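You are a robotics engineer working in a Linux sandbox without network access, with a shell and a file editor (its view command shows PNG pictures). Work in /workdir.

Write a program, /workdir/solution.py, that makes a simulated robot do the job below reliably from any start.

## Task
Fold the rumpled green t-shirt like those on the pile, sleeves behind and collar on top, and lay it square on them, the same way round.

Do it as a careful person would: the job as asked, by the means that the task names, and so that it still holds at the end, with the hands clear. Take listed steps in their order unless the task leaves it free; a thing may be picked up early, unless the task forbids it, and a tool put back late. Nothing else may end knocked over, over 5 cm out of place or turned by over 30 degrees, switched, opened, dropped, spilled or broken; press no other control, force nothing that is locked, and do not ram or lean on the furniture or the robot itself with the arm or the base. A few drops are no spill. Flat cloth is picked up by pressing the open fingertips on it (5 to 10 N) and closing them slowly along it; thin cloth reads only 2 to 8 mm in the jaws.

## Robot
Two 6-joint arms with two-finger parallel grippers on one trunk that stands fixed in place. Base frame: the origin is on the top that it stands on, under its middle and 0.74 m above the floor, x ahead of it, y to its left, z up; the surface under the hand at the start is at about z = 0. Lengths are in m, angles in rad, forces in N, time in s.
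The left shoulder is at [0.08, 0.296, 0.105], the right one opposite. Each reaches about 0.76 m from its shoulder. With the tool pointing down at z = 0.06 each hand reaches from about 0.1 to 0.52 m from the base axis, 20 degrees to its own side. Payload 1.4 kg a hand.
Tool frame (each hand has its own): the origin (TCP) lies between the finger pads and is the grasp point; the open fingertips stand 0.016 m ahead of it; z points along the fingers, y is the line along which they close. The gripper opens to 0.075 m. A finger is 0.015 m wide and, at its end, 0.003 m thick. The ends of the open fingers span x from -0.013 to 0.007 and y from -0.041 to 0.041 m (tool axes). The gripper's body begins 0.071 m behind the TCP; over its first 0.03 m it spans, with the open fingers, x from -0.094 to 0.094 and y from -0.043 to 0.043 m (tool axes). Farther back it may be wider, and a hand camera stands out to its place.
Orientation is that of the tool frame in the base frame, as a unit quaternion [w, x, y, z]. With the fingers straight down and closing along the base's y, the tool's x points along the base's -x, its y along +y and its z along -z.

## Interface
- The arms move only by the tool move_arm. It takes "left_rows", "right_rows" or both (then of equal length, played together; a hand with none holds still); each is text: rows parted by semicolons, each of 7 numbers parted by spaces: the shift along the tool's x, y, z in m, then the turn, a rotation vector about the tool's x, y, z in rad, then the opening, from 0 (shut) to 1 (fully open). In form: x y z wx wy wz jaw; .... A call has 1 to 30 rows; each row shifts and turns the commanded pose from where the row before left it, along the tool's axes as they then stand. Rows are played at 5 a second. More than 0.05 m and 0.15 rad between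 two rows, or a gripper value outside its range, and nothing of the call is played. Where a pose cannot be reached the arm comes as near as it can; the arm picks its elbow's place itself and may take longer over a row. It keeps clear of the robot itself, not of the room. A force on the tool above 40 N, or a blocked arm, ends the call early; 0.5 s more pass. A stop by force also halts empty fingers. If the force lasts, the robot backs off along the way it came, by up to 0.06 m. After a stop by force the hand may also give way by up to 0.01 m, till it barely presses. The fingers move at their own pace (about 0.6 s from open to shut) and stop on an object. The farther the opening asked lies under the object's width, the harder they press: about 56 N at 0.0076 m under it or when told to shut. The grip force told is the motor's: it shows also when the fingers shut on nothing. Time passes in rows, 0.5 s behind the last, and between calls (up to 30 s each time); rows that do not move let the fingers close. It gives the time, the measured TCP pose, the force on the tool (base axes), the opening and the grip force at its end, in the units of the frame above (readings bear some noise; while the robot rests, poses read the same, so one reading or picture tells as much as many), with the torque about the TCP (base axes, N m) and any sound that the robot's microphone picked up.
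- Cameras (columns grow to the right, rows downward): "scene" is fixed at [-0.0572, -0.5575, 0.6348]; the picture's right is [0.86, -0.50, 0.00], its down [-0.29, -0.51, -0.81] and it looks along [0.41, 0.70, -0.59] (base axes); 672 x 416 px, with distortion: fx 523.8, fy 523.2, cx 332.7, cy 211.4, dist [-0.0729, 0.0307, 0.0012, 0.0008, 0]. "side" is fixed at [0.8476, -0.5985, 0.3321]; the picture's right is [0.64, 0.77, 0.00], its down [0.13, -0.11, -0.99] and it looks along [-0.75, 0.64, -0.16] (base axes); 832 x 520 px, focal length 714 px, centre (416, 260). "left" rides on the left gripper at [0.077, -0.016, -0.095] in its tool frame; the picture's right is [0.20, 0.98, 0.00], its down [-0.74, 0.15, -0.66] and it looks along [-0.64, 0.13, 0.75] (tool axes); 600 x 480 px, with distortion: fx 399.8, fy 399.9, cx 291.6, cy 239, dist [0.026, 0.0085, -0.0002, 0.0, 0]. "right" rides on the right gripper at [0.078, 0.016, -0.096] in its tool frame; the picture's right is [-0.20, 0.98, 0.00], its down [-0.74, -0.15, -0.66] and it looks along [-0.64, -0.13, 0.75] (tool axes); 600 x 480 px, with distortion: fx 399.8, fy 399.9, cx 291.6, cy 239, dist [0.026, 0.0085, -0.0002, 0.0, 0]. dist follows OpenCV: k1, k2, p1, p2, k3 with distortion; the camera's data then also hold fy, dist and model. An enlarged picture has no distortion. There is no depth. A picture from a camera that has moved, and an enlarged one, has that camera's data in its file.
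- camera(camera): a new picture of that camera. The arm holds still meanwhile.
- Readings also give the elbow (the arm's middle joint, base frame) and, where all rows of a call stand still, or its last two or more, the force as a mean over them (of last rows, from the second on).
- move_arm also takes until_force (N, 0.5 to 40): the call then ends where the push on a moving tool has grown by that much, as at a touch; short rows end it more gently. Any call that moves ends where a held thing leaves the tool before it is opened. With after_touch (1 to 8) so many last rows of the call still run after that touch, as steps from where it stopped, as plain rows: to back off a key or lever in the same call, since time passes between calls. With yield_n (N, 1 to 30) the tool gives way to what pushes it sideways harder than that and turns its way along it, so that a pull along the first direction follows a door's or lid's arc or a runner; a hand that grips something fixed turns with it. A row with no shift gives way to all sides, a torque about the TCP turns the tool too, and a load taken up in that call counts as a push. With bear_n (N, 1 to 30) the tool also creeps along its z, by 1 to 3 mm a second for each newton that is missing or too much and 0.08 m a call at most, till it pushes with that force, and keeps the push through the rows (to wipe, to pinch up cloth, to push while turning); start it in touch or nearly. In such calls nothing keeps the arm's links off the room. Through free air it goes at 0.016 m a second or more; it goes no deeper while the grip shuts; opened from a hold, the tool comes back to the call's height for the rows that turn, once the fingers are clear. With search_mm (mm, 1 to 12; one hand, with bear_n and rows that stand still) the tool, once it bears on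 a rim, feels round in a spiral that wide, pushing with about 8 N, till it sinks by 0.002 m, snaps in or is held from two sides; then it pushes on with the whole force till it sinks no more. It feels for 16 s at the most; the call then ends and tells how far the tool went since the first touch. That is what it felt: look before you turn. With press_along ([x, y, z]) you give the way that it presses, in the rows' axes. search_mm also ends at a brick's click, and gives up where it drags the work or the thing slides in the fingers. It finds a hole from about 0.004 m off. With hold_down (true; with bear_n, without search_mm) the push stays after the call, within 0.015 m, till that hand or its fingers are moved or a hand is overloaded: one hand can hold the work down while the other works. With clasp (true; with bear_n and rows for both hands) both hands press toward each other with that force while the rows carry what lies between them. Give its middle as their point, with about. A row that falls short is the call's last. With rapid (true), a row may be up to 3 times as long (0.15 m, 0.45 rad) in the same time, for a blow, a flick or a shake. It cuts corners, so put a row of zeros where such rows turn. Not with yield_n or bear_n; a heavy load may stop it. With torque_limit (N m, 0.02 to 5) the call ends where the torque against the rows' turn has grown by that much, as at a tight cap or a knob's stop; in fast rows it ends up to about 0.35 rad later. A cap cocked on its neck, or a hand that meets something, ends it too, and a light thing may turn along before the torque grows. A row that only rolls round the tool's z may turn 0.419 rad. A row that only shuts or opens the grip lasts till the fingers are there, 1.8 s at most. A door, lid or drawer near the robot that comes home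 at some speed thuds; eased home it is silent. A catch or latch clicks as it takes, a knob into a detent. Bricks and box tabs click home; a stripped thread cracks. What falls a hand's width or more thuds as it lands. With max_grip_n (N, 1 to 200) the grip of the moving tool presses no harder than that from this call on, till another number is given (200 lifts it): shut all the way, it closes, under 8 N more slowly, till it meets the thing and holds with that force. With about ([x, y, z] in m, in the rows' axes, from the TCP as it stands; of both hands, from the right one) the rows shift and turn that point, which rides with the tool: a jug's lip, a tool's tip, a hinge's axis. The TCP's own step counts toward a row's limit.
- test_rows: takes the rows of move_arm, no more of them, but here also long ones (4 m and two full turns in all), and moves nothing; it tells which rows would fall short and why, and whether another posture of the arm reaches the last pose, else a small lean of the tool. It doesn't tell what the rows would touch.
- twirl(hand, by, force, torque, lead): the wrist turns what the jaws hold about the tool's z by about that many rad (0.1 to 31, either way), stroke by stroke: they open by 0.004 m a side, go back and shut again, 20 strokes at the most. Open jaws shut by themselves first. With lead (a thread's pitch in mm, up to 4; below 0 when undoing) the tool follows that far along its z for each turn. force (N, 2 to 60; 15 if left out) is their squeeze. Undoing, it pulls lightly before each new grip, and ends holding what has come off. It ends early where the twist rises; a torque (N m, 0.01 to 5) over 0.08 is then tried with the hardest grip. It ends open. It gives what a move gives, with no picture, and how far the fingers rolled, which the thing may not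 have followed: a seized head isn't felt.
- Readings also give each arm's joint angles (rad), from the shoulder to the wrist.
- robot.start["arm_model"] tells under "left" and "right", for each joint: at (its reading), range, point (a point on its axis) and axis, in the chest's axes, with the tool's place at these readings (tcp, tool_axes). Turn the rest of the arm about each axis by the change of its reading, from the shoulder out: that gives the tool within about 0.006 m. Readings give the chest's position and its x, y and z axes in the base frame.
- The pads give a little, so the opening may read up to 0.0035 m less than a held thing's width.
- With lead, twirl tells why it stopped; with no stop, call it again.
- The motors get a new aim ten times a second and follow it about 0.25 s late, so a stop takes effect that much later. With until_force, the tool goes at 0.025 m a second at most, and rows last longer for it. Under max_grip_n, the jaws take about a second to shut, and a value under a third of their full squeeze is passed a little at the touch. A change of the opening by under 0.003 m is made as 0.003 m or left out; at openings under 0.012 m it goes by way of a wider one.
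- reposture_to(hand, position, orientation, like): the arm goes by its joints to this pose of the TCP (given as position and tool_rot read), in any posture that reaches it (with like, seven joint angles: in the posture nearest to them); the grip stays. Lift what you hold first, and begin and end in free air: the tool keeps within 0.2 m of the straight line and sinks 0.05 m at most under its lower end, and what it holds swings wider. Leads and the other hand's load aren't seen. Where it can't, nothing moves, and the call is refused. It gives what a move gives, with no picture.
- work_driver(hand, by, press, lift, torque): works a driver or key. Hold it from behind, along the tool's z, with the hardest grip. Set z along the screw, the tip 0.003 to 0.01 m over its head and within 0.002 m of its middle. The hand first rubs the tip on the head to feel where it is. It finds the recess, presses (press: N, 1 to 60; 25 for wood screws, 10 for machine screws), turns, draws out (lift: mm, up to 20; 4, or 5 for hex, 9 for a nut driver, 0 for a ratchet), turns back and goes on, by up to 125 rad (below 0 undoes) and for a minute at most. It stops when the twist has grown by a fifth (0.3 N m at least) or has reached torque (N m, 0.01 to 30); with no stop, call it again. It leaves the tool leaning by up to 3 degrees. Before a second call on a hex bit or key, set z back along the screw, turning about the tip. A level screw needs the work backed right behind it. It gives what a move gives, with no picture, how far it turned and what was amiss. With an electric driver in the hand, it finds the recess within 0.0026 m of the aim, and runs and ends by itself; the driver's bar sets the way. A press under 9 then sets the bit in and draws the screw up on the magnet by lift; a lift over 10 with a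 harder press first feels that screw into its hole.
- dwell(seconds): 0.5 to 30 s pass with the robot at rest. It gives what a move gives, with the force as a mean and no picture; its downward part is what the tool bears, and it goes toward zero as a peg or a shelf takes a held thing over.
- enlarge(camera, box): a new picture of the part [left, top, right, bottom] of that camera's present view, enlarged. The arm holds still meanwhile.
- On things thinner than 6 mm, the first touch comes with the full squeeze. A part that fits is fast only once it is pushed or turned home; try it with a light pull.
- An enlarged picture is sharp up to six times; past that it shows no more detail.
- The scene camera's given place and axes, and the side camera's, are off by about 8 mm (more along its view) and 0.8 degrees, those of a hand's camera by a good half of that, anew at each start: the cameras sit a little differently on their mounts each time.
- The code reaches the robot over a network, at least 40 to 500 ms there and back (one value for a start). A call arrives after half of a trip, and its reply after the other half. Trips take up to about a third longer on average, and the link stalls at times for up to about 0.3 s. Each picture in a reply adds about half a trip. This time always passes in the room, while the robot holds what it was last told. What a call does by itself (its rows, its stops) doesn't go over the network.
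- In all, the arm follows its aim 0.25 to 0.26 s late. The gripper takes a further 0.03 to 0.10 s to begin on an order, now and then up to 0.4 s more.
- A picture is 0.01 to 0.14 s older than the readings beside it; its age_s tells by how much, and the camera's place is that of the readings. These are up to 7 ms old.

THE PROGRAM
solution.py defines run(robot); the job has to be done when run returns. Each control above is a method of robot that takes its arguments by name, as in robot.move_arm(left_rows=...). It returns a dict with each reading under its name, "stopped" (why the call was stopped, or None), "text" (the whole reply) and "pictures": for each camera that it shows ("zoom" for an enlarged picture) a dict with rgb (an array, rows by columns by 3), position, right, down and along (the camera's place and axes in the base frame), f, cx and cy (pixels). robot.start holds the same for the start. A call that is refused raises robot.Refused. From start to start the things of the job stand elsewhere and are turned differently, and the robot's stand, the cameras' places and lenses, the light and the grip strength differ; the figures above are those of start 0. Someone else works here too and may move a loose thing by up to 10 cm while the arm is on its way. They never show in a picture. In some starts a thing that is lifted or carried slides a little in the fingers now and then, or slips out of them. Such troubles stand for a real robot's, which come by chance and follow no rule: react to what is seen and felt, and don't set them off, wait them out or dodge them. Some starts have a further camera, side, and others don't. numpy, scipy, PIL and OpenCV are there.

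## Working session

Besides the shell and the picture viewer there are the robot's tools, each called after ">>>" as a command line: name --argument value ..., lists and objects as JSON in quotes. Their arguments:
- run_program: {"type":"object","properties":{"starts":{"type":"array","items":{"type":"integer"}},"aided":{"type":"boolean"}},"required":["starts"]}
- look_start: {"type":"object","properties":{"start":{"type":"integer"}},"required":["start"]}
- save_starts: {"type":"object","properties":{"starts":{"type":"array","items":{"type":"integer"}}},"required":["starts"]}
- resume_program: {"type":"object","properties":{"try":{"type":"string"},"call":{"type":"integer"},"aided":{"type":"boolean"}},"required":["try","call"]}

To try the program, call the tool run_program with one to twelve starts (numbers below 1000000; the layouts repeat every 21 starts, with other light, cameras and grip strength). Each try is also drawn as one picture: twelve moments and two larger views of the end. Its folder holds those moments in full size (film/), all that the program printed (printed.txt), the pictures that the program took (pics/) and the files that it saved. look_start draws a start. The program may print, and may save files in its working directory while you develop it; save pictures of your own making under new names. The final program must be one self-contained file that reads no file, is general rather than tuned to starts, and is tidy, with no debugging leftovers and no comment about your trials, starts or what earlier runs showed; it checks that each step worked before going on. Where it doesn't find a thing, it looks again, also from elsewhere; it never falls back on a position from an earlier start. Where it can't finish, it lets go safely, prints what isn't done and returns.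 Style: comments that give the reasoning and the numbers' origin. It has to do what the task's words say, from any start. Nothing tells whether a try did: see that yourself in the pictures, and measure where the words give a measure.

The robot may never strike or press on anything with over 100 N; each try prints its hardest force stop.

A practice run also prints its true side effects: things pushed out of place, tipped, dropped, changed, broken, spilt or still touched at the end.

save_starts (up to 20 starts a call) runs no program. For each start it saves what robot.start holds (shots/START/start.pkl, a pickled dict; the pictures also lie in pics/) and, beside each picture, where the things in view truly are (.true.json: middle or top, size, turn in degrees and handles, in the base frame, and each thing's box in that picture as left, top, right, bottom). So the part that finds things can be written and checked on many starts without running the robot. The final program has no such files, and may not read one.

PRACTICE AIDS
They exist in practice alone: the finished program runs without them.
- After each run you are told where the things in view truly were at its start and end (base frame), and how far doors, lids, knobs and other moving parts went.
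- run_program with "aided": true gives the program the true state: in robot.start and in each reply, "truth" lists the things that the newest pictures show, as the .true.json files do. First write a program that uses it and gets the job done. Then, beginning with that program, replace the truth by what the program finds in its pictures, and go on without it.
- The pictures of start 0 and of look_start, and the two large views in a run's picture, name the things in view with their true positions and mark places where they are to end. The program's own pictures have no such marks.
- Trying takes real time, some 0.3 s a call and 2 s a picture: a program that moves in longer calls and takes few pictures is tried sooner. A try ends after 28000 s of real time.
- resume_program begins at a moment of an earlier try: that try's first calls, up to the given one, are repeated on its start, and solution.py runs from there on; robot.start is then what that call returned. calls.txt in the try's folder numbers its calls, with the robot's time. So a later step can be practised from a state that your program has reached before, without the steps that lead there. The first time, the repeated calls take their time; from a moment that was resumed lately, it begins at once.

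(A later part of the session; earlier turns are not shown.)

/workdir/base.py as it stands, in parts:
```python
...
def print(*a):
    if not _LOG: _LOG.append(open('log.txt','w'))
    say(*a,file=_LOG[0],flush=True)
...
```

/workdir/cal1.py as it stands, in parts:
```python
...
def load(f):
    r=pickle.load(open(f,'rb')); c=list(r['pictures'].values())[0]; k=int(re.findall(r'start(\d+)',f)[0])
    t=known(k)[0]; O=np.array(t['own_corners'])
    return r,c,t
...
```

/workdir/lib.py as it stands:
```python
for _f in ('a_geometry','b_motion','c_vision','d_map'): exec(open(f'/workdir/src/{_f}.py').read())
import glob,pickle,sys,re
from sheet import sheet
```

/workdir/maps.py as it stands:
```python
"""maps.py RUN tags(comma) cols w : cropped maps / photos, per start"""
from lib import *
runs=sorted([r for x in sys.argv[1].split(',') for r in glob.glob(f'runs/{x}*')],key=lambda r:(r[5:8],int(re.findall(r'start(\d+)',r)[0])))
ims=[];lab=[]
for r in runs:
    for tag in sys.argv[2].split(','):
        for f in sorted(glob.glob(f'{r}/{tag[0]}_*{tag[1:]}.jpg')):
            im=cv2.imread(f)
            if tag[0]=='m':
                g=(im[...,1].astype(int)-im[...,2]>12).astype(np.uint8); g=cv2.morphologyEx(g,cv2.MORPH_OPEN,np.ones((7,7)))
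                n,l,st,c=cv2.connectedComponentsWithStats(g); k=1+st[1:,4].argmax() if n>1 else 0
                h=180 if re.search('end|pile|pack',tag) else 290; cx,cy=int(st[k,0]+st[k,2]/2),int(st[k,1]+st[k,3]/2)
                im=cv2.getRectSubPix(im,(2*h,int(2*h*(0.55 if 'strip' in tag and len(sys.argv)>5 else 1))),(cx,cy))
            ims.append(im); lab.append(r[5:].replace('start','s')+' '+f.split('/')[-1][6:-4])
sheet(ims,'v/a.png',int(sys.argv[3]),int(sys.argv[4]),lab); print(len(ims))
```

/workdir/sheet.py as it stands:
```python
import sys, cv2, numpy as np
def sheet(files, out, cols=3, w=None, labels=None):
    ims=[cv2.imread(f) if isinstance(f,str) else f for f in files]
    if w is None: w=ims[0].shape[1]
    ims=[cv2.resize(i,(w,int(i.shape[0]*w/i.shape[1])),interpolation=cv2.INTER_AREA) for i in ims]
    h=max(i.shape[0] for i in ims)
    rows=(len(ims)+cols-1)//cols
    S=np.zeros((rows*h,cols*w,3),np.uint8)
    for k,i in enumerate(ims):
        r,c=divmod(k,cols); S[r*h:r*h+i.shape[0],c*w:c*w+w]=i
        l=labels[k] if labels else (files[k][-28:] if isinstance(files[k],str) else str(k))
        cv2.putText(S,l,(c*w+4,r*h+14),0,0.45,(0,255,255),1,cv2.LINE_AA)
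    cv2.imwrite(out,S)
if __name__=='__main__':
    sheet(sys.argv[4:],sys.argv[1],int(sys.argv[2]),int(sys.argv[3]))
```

>>> run_program --starts '[0,1,4,3,10,2,23,9,17]' --aided true

```text
start 0: the program ran to its end; ended at 210 s after 102 calls; force stops 0; side effects: none; picture: runs/015_start0/film.png
truly, at the start (base frame, m): green t-shirt middle [0.252, 0.024, 0.009], its own corners (two of the hem, then the upper outer ends) [[0.054, 0.009, 0.002], [0.245, -0.136, 0.002], [0.403, -0.12, 0.002], [0.18, 0.248, 0.003]], the middle of its top edge [0.404, 0.105, 0.002], 64% lying open; folded green t-shirt middle [0.506, -0.296, 0.031], turned -44.0 degrees; folded green t-shirt middle [0.519, -0.294, 0.01], turned -46.0 degrees
truly, at the end (base frame, m): green t-shirt middle [0.53, -0.304, 0.051], its own corners (two of the hem, then the upper outer ends) [[0.514, -0.197, 0.043], [0.633, -0.316, 0.014], [0.615, -0.345, 0.019], [0.489, -0.206, 0.056]], the middle of its top edge [0.603, -0.242, 0.053], 36% lying open
{'left': 0.0035, 'right': 0.0043} 2] open 0.97 top 0.033
strip 0.441 0.199 86 [161, 167, 184, 195, 191, 195, 196]
{'left': 0.003, 'right': 0.003}  2] open 0.53 top 0.03
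state 76
residual [0. 0. 0.] turn 0
{'left': 0.0032, 'right': 0.0024} c [[479, -172, 39], [373, -316, 43], [517, -435, 55], [662, -282, 25]] own [[514, -197, 43], [633, -316, 14], [615, -345, 19], [489, -206, 56]] neck [603, -242, 53] open 0.36 top 0.091

start 1: the program ran to its end; ended at 202 s after 104 calls; force stops 0; side effects: none; picture: runs/015_start1/film.png
truly, at the start (base frame, m): green t-shirt middle [0.238, 0.058, 0.009], its own corners (two of the hem, then the upper outer ends) [[0.043, 0.021, 0.002], [0.248, -0.102, 0.002], [0.404, -0.069, 0.002], [0.142, 0.273, 0.003]], the middle of its top edge [0.38, 0.155, 0.002], 63% lying open; folded green t-shirt middle [0.506, -0.296, 0.031], turned -44.0 degrees; folded green t-shirt middle [0.519, -0.294, 0.01], turned -46.0 degrees
truly, at the end (base frame, m): green t-shirt middle [0.515, -0.29, 0.054], its own corners (two of the hem, then the upper outer ends) [[0.503, -0.202, 0.052], [0.62, -0.32, 0.021], [0.599, -0.333, 0.048], [0.482, -0.189, 0.058]], the middle of its top edge [0.593, -0.208, 0.078], 37% lying open
{'left': 0.0027, 'right': 0.003} 2] open 0.93 top 0.036
strip 0.448 0.206 86 [172, 186, 199, 201, 202, 202, 200]
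{'left': 0.0029, 'right': 0.0014} 2] open 0.57 top 0.037
state 78
residual [0. 0. 0.] turn 0
{'left': 0.0022, 'right': 0.0022} c [[461, -166, 21], [357, -300, 40], [517, -429, 60], [657, -348, 37]] own [[503, -202, 52], [620, -320, 21], [599, -333, 48], [482, -189, 58]] neck [593, -208, 78] open 0.37 top 0.095

start 4: the program ran to its end; ended at 211 s after 110 calls; force stops 0; side effects: none; picture: runs/015_start4/film.png
truly, at the start (base frame, m): green t-shirt middle [0.243, 0.03, 0.009], its own corners (two of the hem, then the upper outer ends) [[0.047, 0.069, 0.002], [0.193, -0.122, 0.002], [0.349, -0.15, 0.002], [0.233, 0.265, 0.003]], the middle of its top edge [0.41, 0.068, 0.002], 63% lying open; folded green t-shirt middle [0.541, -0.331, 0.031], turned -44.0 degrees; folded green t-shirt middle [0.554, -0.329, 0.01], turned -46.0 degrees
truly, at the end (base frame, m): green t-shirt middle [0.531, -0.31, 0.05], its own corners (two of the hem, then the upper outer ends) [[0.524, -0.212, 0.037], [0.655, -0.319, 0.046], [0.6, -0.311, 0.055], [0.467, -0.213, 0.001]], the middle of its top edge [0.589, -0.221, 0.054], 37% lying open
{'left': 0.003, 'right': 0.0022} 4] open 0.93 top 0.024
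strip 0.439 0.2 86 [174, 188, 192, 194, 191, 195, 194]
{'left': 0.0037, 'right': 0.0026}  2] open 0.53 top 0.04
state 79
residual [ 26. -46.   0.] turn 0
{'left': 0.0037, 'right': 0.0026} c [[454, -186, 12], [383, -334, 17], [534, -456, 50], [674, -342, 55]] own [[524, -212, 37], [655, -319, 46], [600, -311, 55], [467, -213, 1]] neck [589, -221, 54] open 0.37 top 0.103

start 3: the program ran to its end; ended at 241 s after 107 calls; force stops 0; side effects: none; picture: runs/015_start3/film.png
truly, at the start (base frame, m): green t-shirt middle [0.274, -0.023, 0.009], its own corners (two of the hem, then the upper outer ends) [[0.162, 0.141, 0.002], [0.131, -0.097, 0.002], [0.224, -0.226, 0.002], [0.432, 0.151, 0.003]], the middle of its top edge [0.42, -0.115, 0.002], 64% lying open; folded green t-shirt middle [0.298, -0.417, 0.031], turned -89.0 degrees; folded green t-shirt middle [0.309, -0.424, 0.01], turned -91.0 degrees
truly, at the end (base frame, m): green t-shirt middle [0.317, -0.432, 0.058], its own corners (two of the hem, then the upper outer ends) [[0.383, -0.357, 0.048], [0.352, -0.489, 0.043], [0.341, -0.5, 0.053], [0.346, -0.346, 0.057]], the middle of its top edge [0.435, -0.434, 0.06], 34% lying open; folded green t-shirt middle [0.298, -0.417, 0.031], turned -89.0 degrees
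{'left': 0.0041, 'right': 0.0019} 3] open 0.87 top 0.036
strip 0.441 0.201 85 [166, 184, 198, 199, 191, 189, 187]
{'left': 0.0037, 'right': 0.003} 2] open 0.53 top 0.028
state 81
residual [0. 0. 0.] turn 0
{'left': 0.0033, 'right': 0.0022} c [[203, -319, 56], [200, -499, 59], [390, -556, 18], [378, -304, 34]] own [[383, -357, 48], [352, -489, 43], [341, -500, 53], [346, -346, 57]] neck [435, -434, 60] open 0.34 top 0.096

start 10: the program ran to its end; ended at 219 s after 106 calls; force stops 0; side effects: none; picture: runs/015_start10/film.png
truly, at the start (base frame, m): green t-shirt middle [0.291, 0.029, 0.009], its own corners (two of the hem, then the upper outer ends) [[0.136, 0.155, 0.002], [0.176, -0.082, 0.002], [0.302, -0.179, 0.002], [0.392, 0.242, 0.003]], the middle of its top edge [0.457, -0.016, 0.002], 64% lying open; folded green t-shirt middle [0.298, -0.417, 0.031], turned -89.0 degrees; folded green t-shirt middle [0.309, -0.424, 0.01], turned -91.0 degrees
truly, at the end (base frame, m): green t-shirt middle [0.342, -0.307, 0.042], its own corners (two of the hem, then the upper outer ends) [[0.341, -0.285, 0.011], [0.251, -0.268, 0.015], [0.462, -0.259, 0.004], [0.359, -0.283, 0.031]], the middle of its top edge [0.378, -0.276, 0.013], 23% lying open; folded green t-shirt middle [0.298, -0.417, 0.031], turned -89.0 degrees; folded green t-shirt middle [0.309, -0.424, 0.01], turned -91.0 degrees
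{'left': 0.002, 'right': 0.0022} 2] open 0.86 top 0.028
strip 0.432 0.188 85 [180, 185, 186, 180, 173, 179, 159]
{'left': 0.0027, 'right': 0.0022} 7] open 0.48 top 0.047
state 81
residual [0. 0. 0.] turn 0
{'left': 0.0019, 'right': 0.0} c [[289, -207, 2], [195, -362, 57], [432, -357, 19], [462, -259, 4]] own [[341, -285, 11], [251, -268, 15], [462, -259, 4], [359, -283, 31]] neck [378, -276, 13] open 0.23 top 0.095

start 2: the program ran to its end; ended at 228 s after 110 calls; force stops 0; side effects: none; picture: runs/015_start2/film.png
truly, at the start (base frame, m): green t-shirt middle [0.291, -0.058, 0.009], its own corners (two of the hem, then the upper outer ends) [[0.174, 0.104, 0.002], [0.151, -0.135, 0.002], [0.247, -0.262, 0.002], [0.444, 0.121, 0.003]], the middle of its top edge [0.44, -0.145, 0.002], 63% lying open; folded green t-shirt middle [0.248, -0.467, 0.031], turned -89.0 degrees; folded green t-shirt middle [0.259, -0.474, 0.01], turned -91.0 degrees
truly, at the end (base frame, m): green t-shirt middle [0.275, -0.486, 0.053], its own corners (two of the hem, then the upper outer ends) [[0.341, -0.359, 0.022], [0.301, -0.563, 0.022], [0.343, -0.597, 0.005], [0.369, -0.401, 0.031]], the middle of its top edge [0.372, -0.527, 0.049], 34% lying open; folded green t-shirt middle [0.245, -0.467, 0.031], turned -89.0 degrees
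{'left': 0.0027, 'right': 0.0018} 2] open 0.82 top 0.033
strip 0.41 0.194 87 [192, 191, 188, 182, 177, 170, 157]
{'left': 0.0024, 'right': 0.003} 2] open 0.48 top 0.046
state 79
residual [-48. -12.   0.] turn 5
{'left': 0.0027, 'right': 0.0027} c [[179, -373, 43], [151, -549, 56], [336, -610, 8], [386, -385, 52]] own [[341, -359, 22], [301, -563, 22], [343, -597, 5], [369, -401, 31]] neck [372, -527, 49] open 0.34 top 0.083

start 23: the program crashed; ended at 90 s after 47 calls; force stops 0; side effects: promo tee is still touched; picture: runs/015_start23/film.png
truly, at the start (base frame, m): green t-shirt middle [0.291, -0.058, 0.009], its own corners (two of the hem, then the upper outer ends) [[0.174, 0.104, 0.002], [0.151, -0.135, 0.002], [0.247, -0.262, 0.002], [0.444, 0.121, 0.003]], the middle of its top edge [0.44, -0.145, 0.002], 63% lying open; folded green t-shirt middle [0.248, -0.467, 0.031], turned -89.0 degrees; folded green t-shirt middle [0.259, -0.474, 0.01], turned -91.0 degrees
truly, at the end (base frame, m): green t-shirt middle [0.3, -0.059, 0.018], its own corners (two of the hem, then the upper outer ends) [[0.174, 0.104, 0.002], [0.151, -0.135, 0.002], [0.266, -0.272, 0.001], [0.463, 0.055, 0.014]], the middle of its top edge [0.46, -0.113, 0.032], 60% lying open; folded green t-shirt middle [0.248, -0.467, 0.031], turned -89.0 degrees; folded green t-shirt middle [0.259, -0.474, 0.01], turned -91.0 degrees
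Traceback (most recent call last):
  File "solution.py", line 783, in run
    g = hang_lay(J, L, R, extra=0.003)
  File "solution.py", line 684, in hang_lay
    H.move({h: (G[h] + 0.08 * UP, grips[h][1]) for h in HANDS}, W(m[0], m[1], 0.28, a / 2), W(0.36, -0.03, 0.46, 20), pace=0.045)
    ~~~~~~^^^^^^^^^^^^^^^^^^^^^^^^^^^^^^^^^^^^^^^^^^^^^^^^^^^^^^^^^^^^^^^^^^^^^^^^^^^^^^^^^^^^^^^^^^^^^^^^^^^^^^^^^^^^^^^^^^^^^^^
  File "solution.py", line 197, in move
    self.play({h: path[1:] for h, path in paths.items()})
    ~~~~~~~~~^^^^^^^^^^^^^^^^^^^^^^^^^^^^^^^^^^^^^^^^^^^^
  File "solution.py", line 181, in play
    self.call({h: rows[h][first:first + 30] for h in rows})
    ~~~~~~~~~^^^^^^^^^^^^^^^^^^^^^^^^^^^^^^^^^^^^^^^^^^^^^^
  File "solution.py", line 163, in call
    raise Trouble(self.now["stopped"] or "a pose was out of reach")
<run_path>.Trouble: stopped in row 3 (right hand): the held thing left the tool; the commanded pose is now the measured one

start 9: the program crashed; ended at 216 s after 100 calls; force stops 0; side effects: promo tee is still touched; picture: runs/015_start9/film.png
truly, at the start (base frame, m): green t-shirt middle [0.221, -0.092, 0.009], its own corners (two of the hem, then the upper outer ends) [[0.087, 0.056, 0.002], [0.09, -0.184, 0.002], [0.199, -0.3, 0.002], [0.354, 0.102, 0.003]], the middle of its top edge [0.378, -0.162, 0.002], 64% lying open; folded green t-shirt middle [0.198, -0.517, 0.031], turned -89.0 degrees; folded green t-shirt middle [0.209, -0.524, 0.01], turned -91.0 degrees
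truly, at the end (base frame, m): green t-shirt middle [0.28, -0.473, 0.035], its own corners (two of the hem, then the upper outer ends) [[0.334, -0.369, 0.028], [0.333, -0.561, 0.002], [0.328, -0.562, 0.013], [0.328, -0.39, 0.014]], the middle of its top edge [0.385, -0.473, 0.002], 37% lying open; folded green t-shirt middle [0.198, -0.517, 0.031], turned -89.0 degrees; folded green t-shirt middle [0.209, -0.524, 0.01], turned -91.0 degrees
{'left': 0.0036, 'right': 0.0034} 2] open 0.92 top 0.033
strip 0.429 0.203 85 [199, 202, 201, 199, 193, 193, 185]
{'left': 0.0041, 'right': 0.0029} 2] open 0.57 top 0.025
state 81
residual [-86. -47.   0.] turn 7
Traceback (most recent call last):
  File "solution.py", line 790, in run
    g = two_hand(J, S, width, pile, mode='ab'[k in (17, 23, 10)])
  File "solution.py", line 766, in two_hand
    away(['left']); left_off()
    ~~~~^^^^^^^^^^
  File "solution.py", line 757, in away
    H.move({h: (H.pose(h)[0] - 0.004 * along(a) + 0.04 * UP, H.pose(h)[1]) for h in hs}, {h: (H.pose(h)[0] + 0.015 * along(a) + 0.08 * UP, H.pose(h)[1]) for h in hs}, pace=0.025)
    ~~~~~~^^^^^^^^^^^^^^^^^^^^^^^^^^^^^^^^^^^^^^^^^^^^^^^^^^^^^^^^^^^^^^^^^^^^^^^^^^^^^^^^^^^^^^^^^^^^^^^^^^^^^^^^^^^^^^^^^^^^^^^^^^^^^^^^^^^^^^^^^^^^^^^^^^^^^^^^^^^^^^^^^^^^^^^^
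  File "solution.py", line 197, in move
    self.play({h: path[1:] for h, path in paths.items()})
    ~~~~~~~~~^^^^^^^^^^^^^^^^^^^^^^^^^^^^^^^^^^^^^^^^^^^^
  File "solution.py", line 181, in play
    self.call({h: rows[h][first:first + 30] for h in rows})
    ~~~~~~~~~^^^^^^^^^^^^^^^^^^^^^^^^^^^^^^^^^^^^^^^^^^^^^^
  File "solution.py", line 163, in call
    raise Trouble(self.now["stopped"] or "a pose was out of reach")
<run_path>.Trouble: a pose was out of reach

start 17: the program crashed; ended at 215 s after 94 calls; force stops 0; side effects: promo tee is still touched; picture: runs/015_start17/film.png
truly, at the start (base frame, m): green t-shirt middle [0.279, -0.172, 0.009], its own corners (two of the hem, then the upper outer ends) [[0.107, -0.072, 0.002], [0.182, -0.3, 0.002], [0.322, -0.377, 0.002], [0.347, 0.054, 0.003]], the middle of its top edge [0.45, -0.191, 0.002], 64% lying open; folded green t-shirt middle [0.198, -0.517, 0.031], turned -89.0 degrees
truly, at the end (base frame, m): green t-shirt middle [0.288, -0.477, 0.037], its own corners (two of the hem, then the upper outer ends) [[0.36, -0.391, 0.015], [0.337, -0.578, 0.002], [0.349, -0.521, 0.011], [0.344, -0.4, 0.016]], the middle of its top edge [0.387, -0.483, 0.004], 34% lying open; folded green t-shirt middle [0.198, -0.517, 0.031], turned -89.0 degrees
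{'left': 0.0039, 'right': 0.0012} 5] open 0.91 top 0.031
strip 0.434 0.186 86 [182, 183, 183, 182, 178, 177, 177]
{'left': 0.0035, 'right': 0.0031} 4] open 0.53 top 0.026
state 79
residual [-86. -50.   0.] turn 4
Traceback (most recent call last):
  File "solution.py", line 790, in run
    g = two_hand(J, S, width, pile, mode='ab'[k in (17, 23, 10)])
  File "solution.py", line 753, in two_hand
    H.move(W((begin + end) / 2, 0.042 + Lh * 0.56, b), W(end, 0.06, b), pace=0.02)
    ~~~~~~^^^^^^^^^^^^^^^^^^^^^^^^^^^^^^^^^^^^^^^^^^^^^^^^^^^^^^^^^^^^^^^^^^^^^^^^
  File "solution.py", line 197, in move
    self.play({h: path[1:] for h, path in paths.items()})
    ~~~~~~~~~^^^^^^^^^^^^^^^^^^^^^^^^^^^^^^^^^^^^^^^^^^^^
  File "solution.py", line 181, in play
    self.call({h: rows[h][first:first + 30] for h in rows})
    ~~~~~~~~~^^^^^^^^^^^^^^^^^^^^^^^^^^^^^^^^^^^^^^^^^^^^^^
  File "solution.py", line 163, in call
    raise Trouble(self.now["stopped"] or "a pose was out of reach")
<run_path>.Trouble: a pose was out of reach
```

```bash
cd /workdir && python maps.py 015 mflat,mstrip,pscene_laid,mend,pscene_end 5 370
```

```text
37
```

View /workdir/v/a.png

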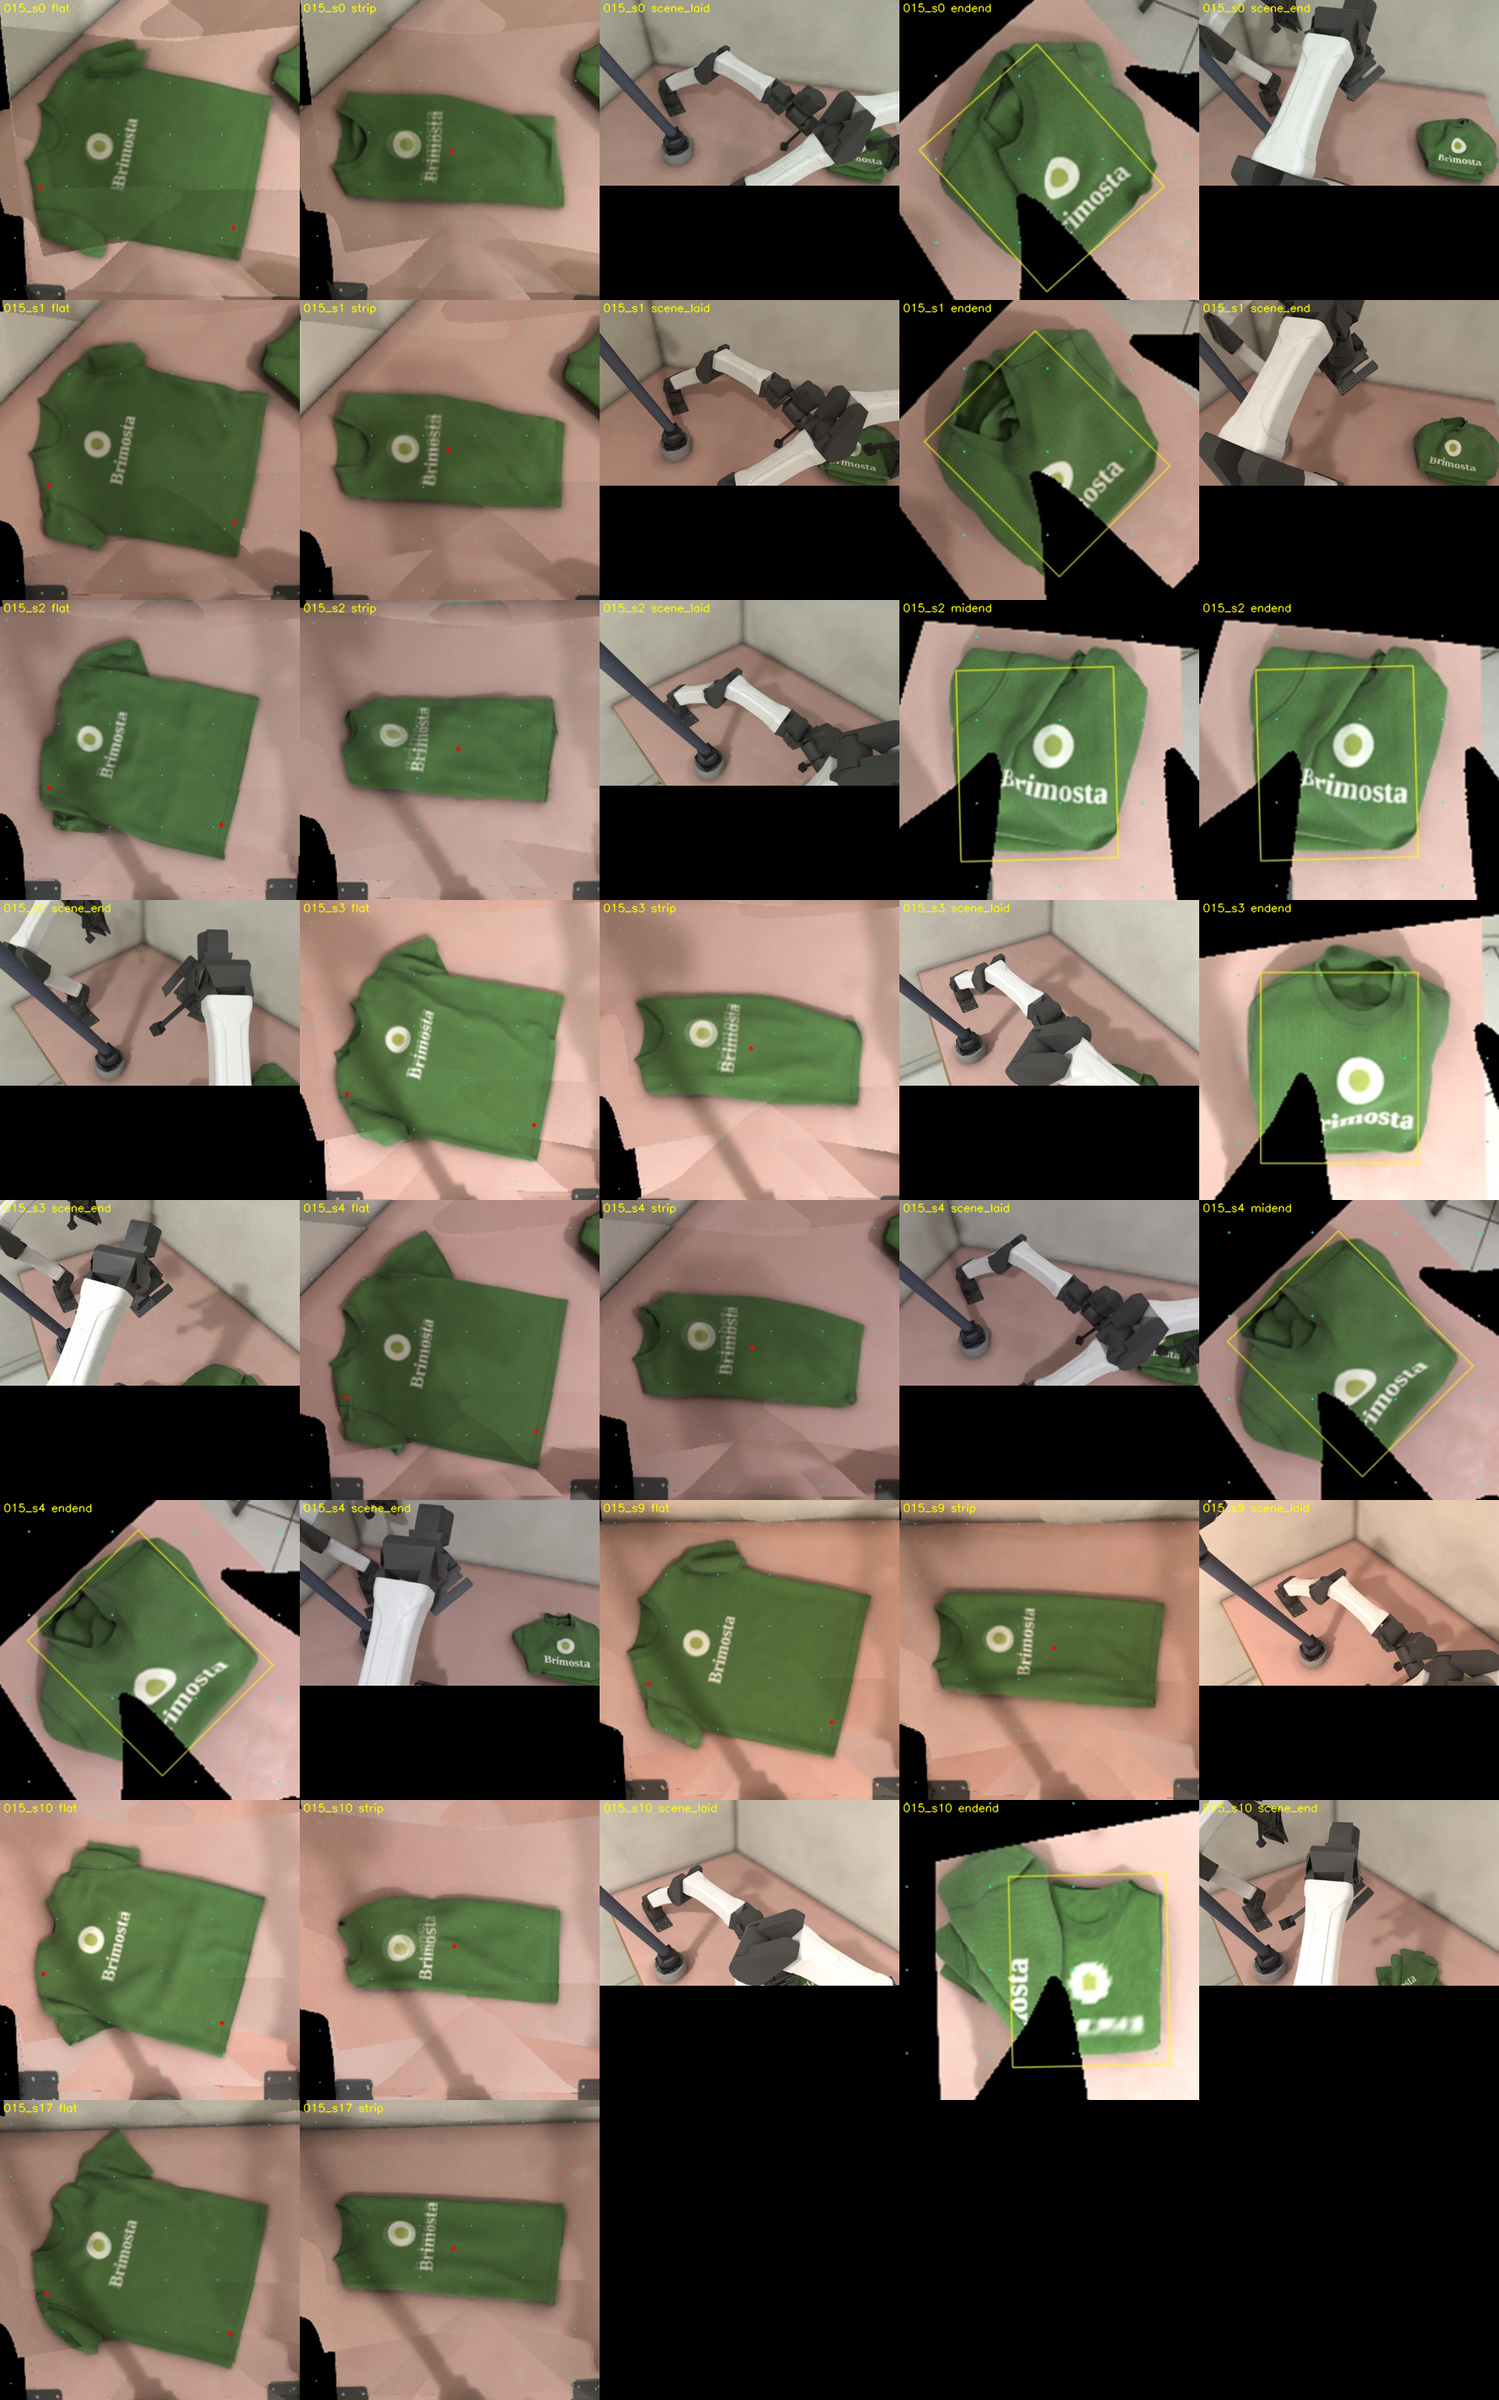

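```bash
cd /workdir && ls runs/015_start0 runs/015_start0/film; python - <<'E'
from lib import *
ims=[];lab=[]
for s in (0,1,4,3):
    for f in sorted(glob.glob(f'runs/015_start{s}/p_*'))[:]:
        if 'laid' in f: continue
        ims.append(cv2.imread(f)); lab.append(f[9:])
sheet(ims,'v/a.png',4,480,lab)
E
```

```text
runs/015_start0:
calls.txt
film
film.png
log.txt
m_033_pile.jpg
m_055_flat.jpg
m_076_strip.jpg
m_099_endend.jpg
p_087_scene_half.jpg
p_090_scene_over.jpg
p_091_side_over.jpg
p_093_scene_laid.jpg
p_101_scene_end.jpg
p_102_side_end.jpg
pics
printed.txt
solution.py
state_76.pkl

runs/015_start0/film:
00_0s.png
01_16s.png
02_30s.png
03_50s.png
04_71s.png
05_93s.png
06_106s.png
07_126s.png
08_152s.png
09_181s.png
10_192s.png
11_210s.png
```

View /workdir/runs/015_start3/film.png

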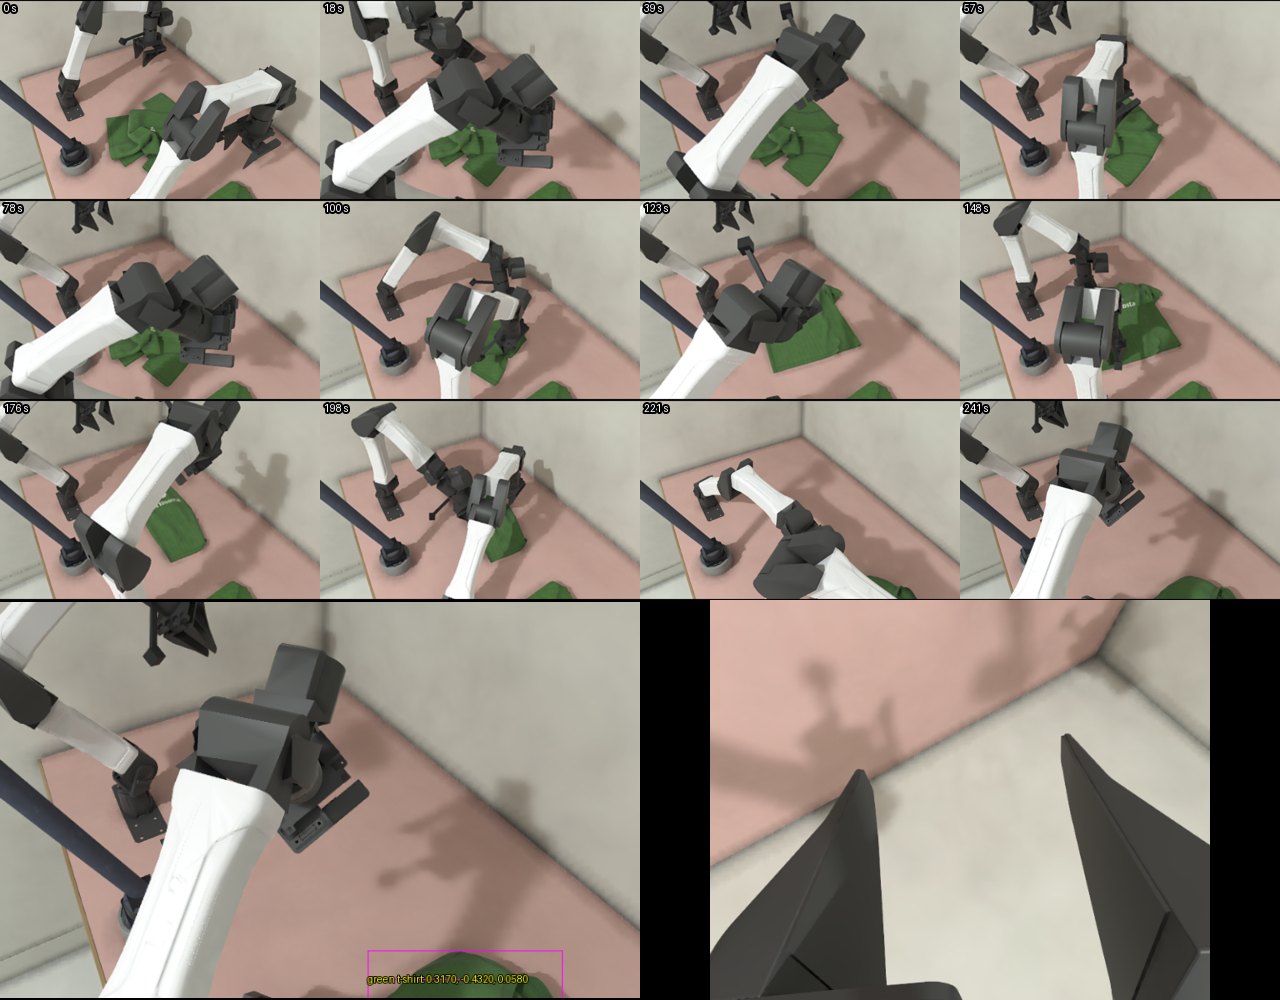

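View /workdir/v/a.png

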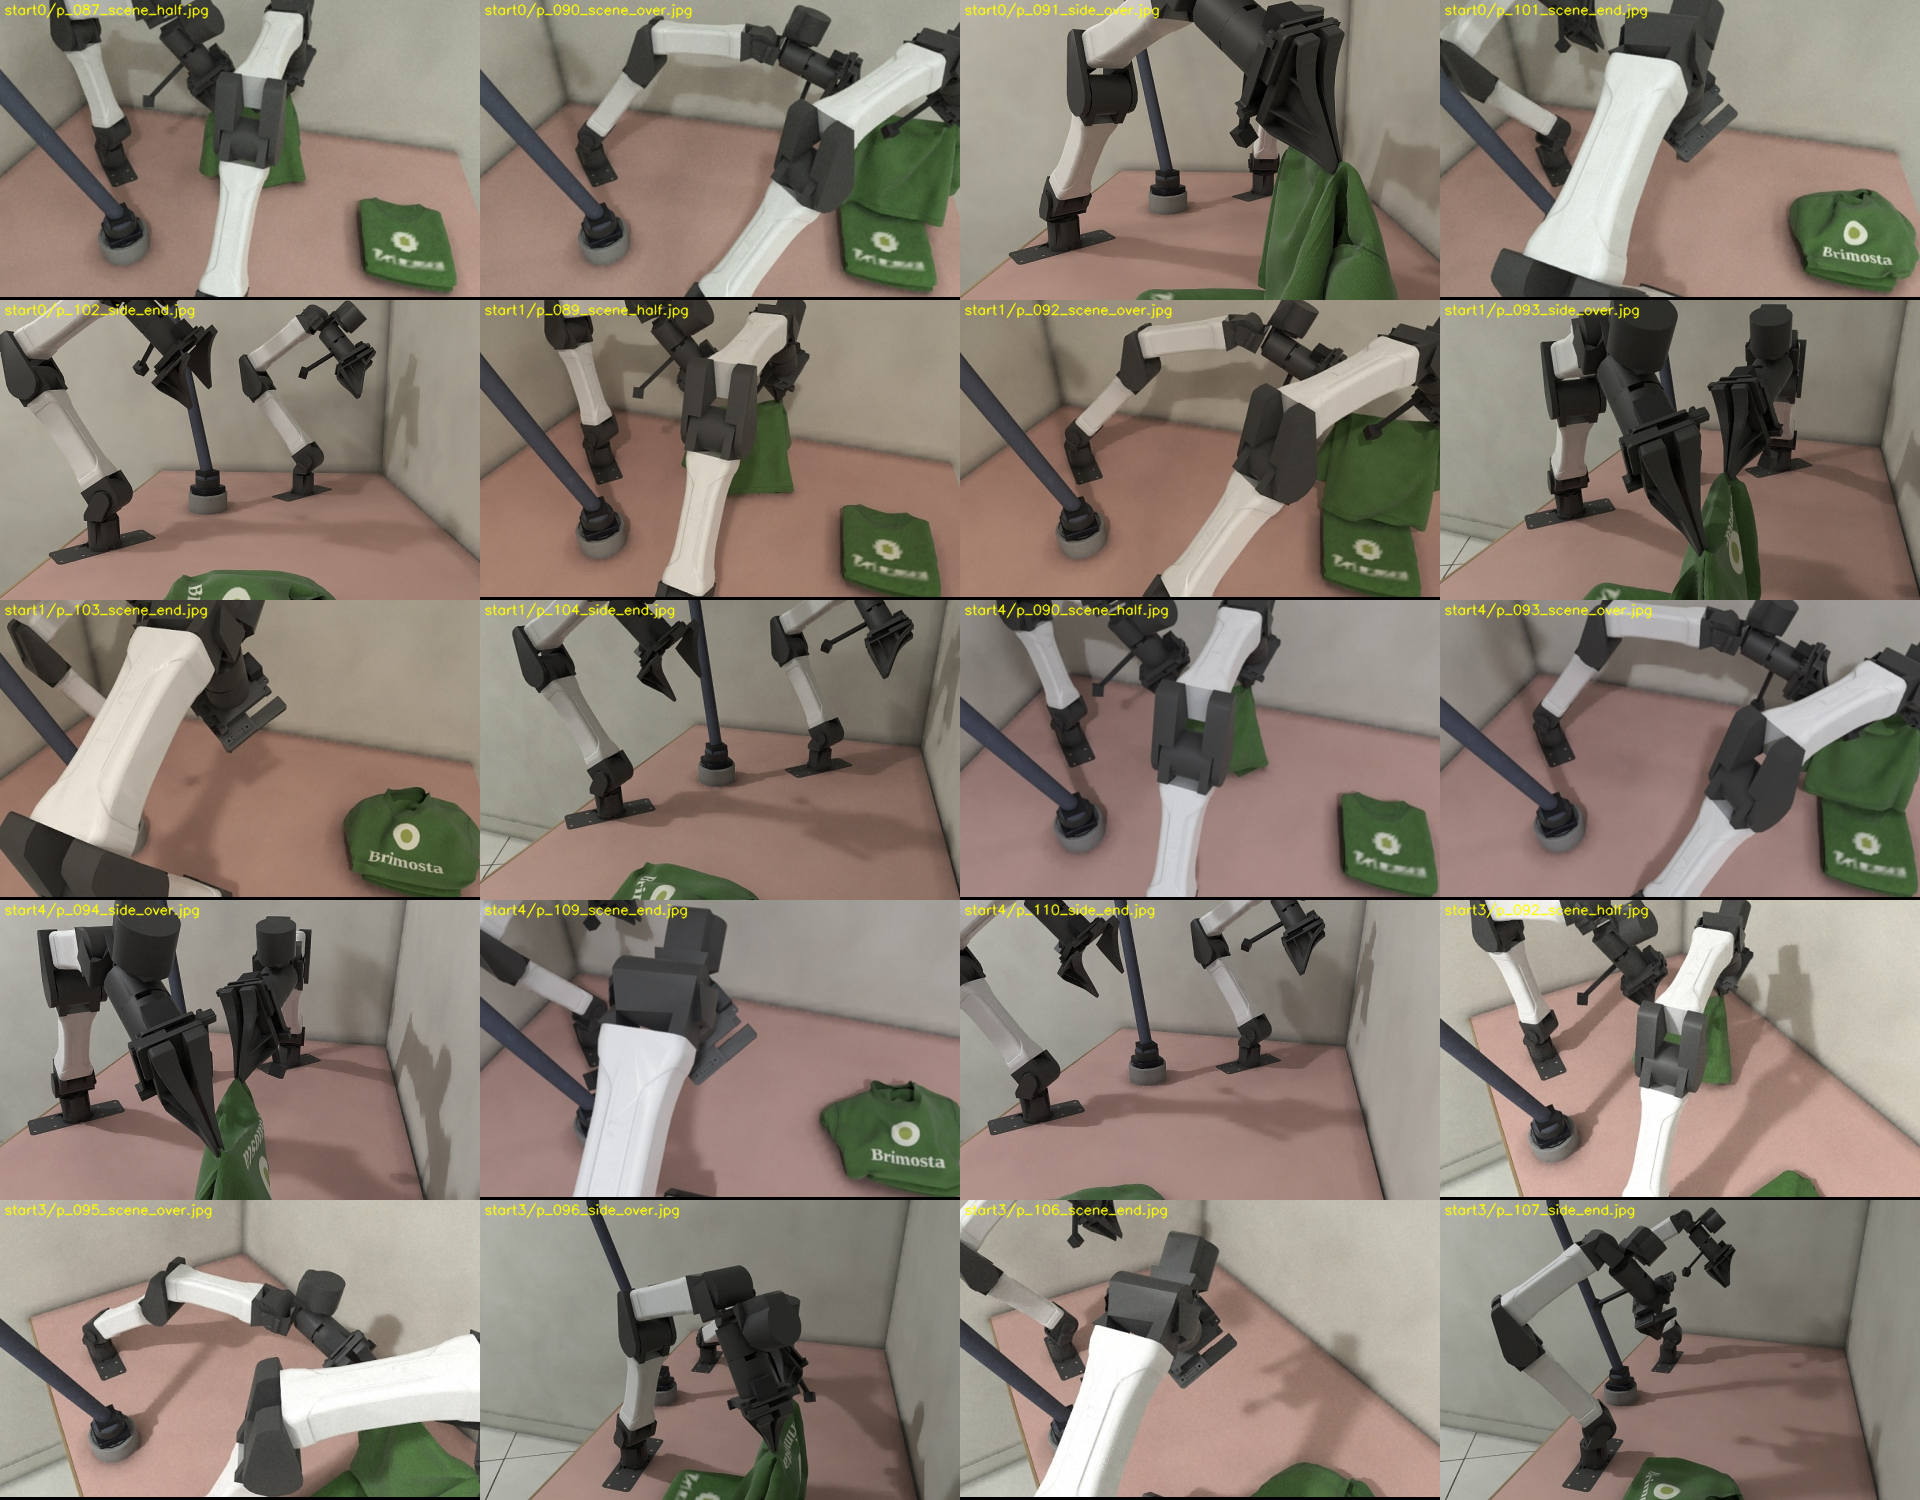

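```bash
cd /workdir
sed -n 72,80p runs/015_start0/calls.txt | cut -c1-200; ls runs/015_start0/pics | tail -8; python -c "
import json;d=json.load(open('shots/0/pics/000_scene.true.json'));print(json.dumps(d)[:2500])"; sed -n '/^\[77\]/,$p' runs/015_start10/log.txt | cut -c1-220 | head -40; cat mock.py t15.py
```

```text
72 153.7 s camera
73 156.7 s move_arm
74 156.8 s camera
75 158.4 s move_arm
76 158.6 s camera
77 162.7 s move_arm
78 164.0 s move_arm
79 165.3 s move_arm
80 166.3 s move_arm
117_scene.json
117_scene.png
124_right.json
124_right.png
126_scene.json
126_scene.png
127_side.json
127_side.png
{"time_s": 0.0, "things": [{"name": "green t-shirt", "centre": [0.252, 0.024, 0.009], "corners": [[0.168, 0.248, 0.003], [0.054, 0.009, 0.002], [0.397, -0.131, 0.003], [0.426, 0.103, 0.007]], "top_z": 0.051, "own_corners": [[0.054, 0.009, 0.002], [0.245, -0.136, 0.002], [0.403, -0.12, 0.002], [0.18, 0.248, 0.003]], "lies_open": 0.64, "neck": [0.404, 0.105, 0.002], "box": [208, 215, 384, 353]}, {"name": "folded green t-shirt", "centre": [0.506, -0.296, 0.031], "size": [0.189, 0.229, 0.021], "yaw": -44.0, "tilt": 0, "foot_top_z": [0.021, 0.042], "box": [501, 277, 641, 404]}, {"name": "folded green t-shirt", "centre": [0.519, -0.294, 0.01], "size": [0.189, 0.229, 0.021], "yaw": -46.0, "tilt": 0, "foot_top_z": [-0.002, 0.022], "box": [507, 333, 635, 411]}]}
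"""kinematic stand-in for the robot: reports elbow angle, IK errors and clearances per call"""
import pickle, numpy as np, os
os.makedirs('/tmp/mock',exist_ok=True); os.chdir('/tmp/mock')
G={}; exec(open('/workdir/solution.py').read(),G); globals().update({k:v for k,v in G.items() if not k.startswith('__')})
S0=pickle.load(open('/workdir/shots/2/start.pkl','rb'))
def spheres(arm,q):
    p,R,P,A=arm.chain(q); S=[];N=[]
    def add(c,r,n): S.append([*c,r]); N.append(n)
    add(arm.foot+[0,0,.04],.045,'base'); add(P[1],.05,'base')
    for f in np.linspace(.15,.85,6): add(P[1]+(P[2]-P[1])*f,.035,'upper')
    add(P[2],.055,'elbow')
    for f in np.linspace(.15,.85,6): add(P[2]+(P[3]-P[2])*f,.033,'fore')
    add(P[3],.04,'w1'); hub=p-R[:,2]*0.171; d=P[4]-hub; d/=np.linalg.norm(d); add(hub+d*0.085,.04,'w2'); add(hub+d*0.04,.04,'w2')
    for z in(-.19,-.15,-.11): add(p+R[:,2]*z,.036,'motor')
    for x in(-.075,-.04,.04,.075):
        for y in(-.025,.025): add(p+R@[x,y,-.085],.02,'body')
    add(p+R@[.105,0,-.125],.025,'cam'); add(p+R@[0,0,-.035],.02,'finger')
    return np.array(S),N
MAST=np.array([[0,0,0.03,.055]]+[[*(vec(0,0,.08)+(vec(-.057,-.557,.66)-vec(0,0,.08))*f*0),.02] for f in np.linspace(0,1,2)]+[[-0.02*z,0,z,.025] for z in np.linspace(.1,.8,15)])
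class Mock:
    class Refused(Exception): pass
    def __init__(s,quiet=False):
        s.start=dict(S0); s.arms={h:Arm(S0['arm_model'][h],vec(0,0,.1049)) for h in HANDS}
        for a in s.arms.values(): a.low=a.low-0.05; a.high=a.high+0.05; a.low[2]=0.25; a.within_reach=lambda t,x:x
        s.q={h:np.array(S0[h+'_joint angles'])[Arm.MOVING] for h in HANDS}; s.cmd={h:s.arms[h].pose(s.q[h]) for h in HANDS}; s.jaw={h:1 for h in HANDS}; s.n=0; s.t=0; s.quiet=quiet; s.worst={}
        s.start=dict(S0,**s.read())
    def read(s):
        L=dict(stopped=None,text='',clock=round(s.t,1))
        for h in HANDS:
            p,R,P,A=s.arms[h].chain(s.q[h]); x,y,z,w=Rotation.from_matrix(R).as_quat()
            L.update({h+'_position':p,h+'_tool_rot':[w,x,y,z],h+'_joint angles':np.insert(s.q[h],2,0),h+'_finger_gap':max(s.jaw[h]*.075,.0025),h+'_wrist_force':[0,0,8],h+'_grasp_force':0,h+'_elbow':P[2]})
        return L
    def move_arm(s,**kw):
        rows={h:np.array([[float(x) for x in r.split()] for r in kw[h+'_rows'].split(';')]) for h in HANDS if h+'_rows' in kw}; s.n+=1
        W={}
        def rec(k,v,tag=''):
            if k not in W or v<W[k][0]: W[k]=(v,tag)
        for i in range(len(next(iter(rows.values())))):
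            for h in rows:
                r=rows[h][i]; assert np.linalg.norm(r[:3])<=.05*(3 if kw.get('rapid') else 1) and np.linalg.norm(r[3:6])<=.15*(3 if kw.get('rapid') else 1) and 0<=r[6]<=1,r
                p,R=s.cmd[h]; s.cmd[h]=p,R=p+R@r[:3],R@turn(r[3:6]); s.jaw[h]=r[6]
                if 'bear_n' in kw: s.cmd[h]=p,R=p-UP*(p+TIP*R[:,2])[2]+UP*.004,R
                q=s.arms[h].solve(p+TIP*R[:,2],R,s.q[h]); rec('jump',-np.abs(q-s.q[h]).max(),h[0]); s.q[h]=q; pp,RR=s.arms[h].pose(q)
                rec('ik',-np.linalg.norm(pp-p)-0.1*np.linalg.norm(rotvec(RR.T@R)),h[0]); rec('elbow',q[2],h[0])
            (a,na),(b,nb)=[spheres(s.arms[h],s.q[h]) for h in HANDS]
            D=np.linalg.norm(a[:,None,:3]-b[None,:,:3],axis=2)-a[:,3:]-b[:,3]; i,j=np.unravel_index(D.argmin(),D.shape); rec('arms',D.min(),na[i]+'/'+nb[j])
            c=np.r_[a,b]; n=['l'+x for x in na]+['r'+x for x in nb]; mv=np.array(['base' not in x for x in n])
            for k,d in dict(w45=0.57-c[:,:2]@along(45)[:2]-c[:,3],s45=0.40-c[:,:2]@along(135)[:2]-c[:,3],w0=0.62-c[:,0]-c[:,3],s0=0.47-c[:,1]-c[:,3],table=np.where(mv,c[:,2]-c[:,3],1),mast=(np.linalg.norm(c[:,None,:3]-MAST[None,:,:3],axis=2)-c[:,3:]-MAST[:,3]).min(1)).items(): rec(k,d.min(),n[d.argmin()])
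            for hh,(x,nx) in zip('lr',((a,na),(b,nb))):
                lo=np.array([m in('base','upper') for m in nx]); hi=np.array([m in('motor','body','cam','finger') for m in nx])
                rec('self',(np.linalg.norm(x[lo][:,None,:3]-x[hi][None,:,:3],axis=2)-x[lo][:,3:]-x[hi][:,3]).min(),hh)
            s.t+=.2
        s.t+=.7; lim=dict(jump=-.4,ik=-.003,elbow=.6,arms=.03,w45=.025,s45=.025,w0=.025,s0=.025,table=.01,mast=.025,self=.02)
        bad=[f'{k} {v:.3f} {t}' for k,(v,t) in W.items() if v<lim[k]]
        for k,v in W.items(): s.worst[k]=min(s.worst.get(k,(9,'')),v)
        if bad and not s.quiet: print(s.n,{h[0]:(s.cmd[h][0]*1e3).round().astype(int).tolist() for h in rows},bad)
        return s.read()
    def camera(s,camera): return {'pictures':{camera:S0['pictures'][camera if camera!='side' else 'scene']}}
    def dwell(s,seconds): return s.read()
def fresh(quiet=False):
    r=Spy(Mock(quiet)); J=Job(r); r.H=J.hands; return J
G['snap']=lambda *a:None
exec(open('/workdir/mock.py').read())
for i,P in enumerate((Frame((0.506,-0.296),46),Frame((0.541,-0.331),46),Frame((0.298,-0.417),1),Frame((0.248,-0.467),1),Frame((0.198,-0.517),1))):
    J=fresh(); H=J.hands; H.swing({h:PARK for h in HANDS}); H.view=lambda h:None
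    if i==0: print('z'); zdrape(J,Frame((0.30,-0.17),78),0.412); print('look')
    J.look(); print('pile',i+1); two_hand(J,Frame(Frame((0.365,0.03),86)(0.23),86),0.19,P,mode='b'); final(J,P)
```

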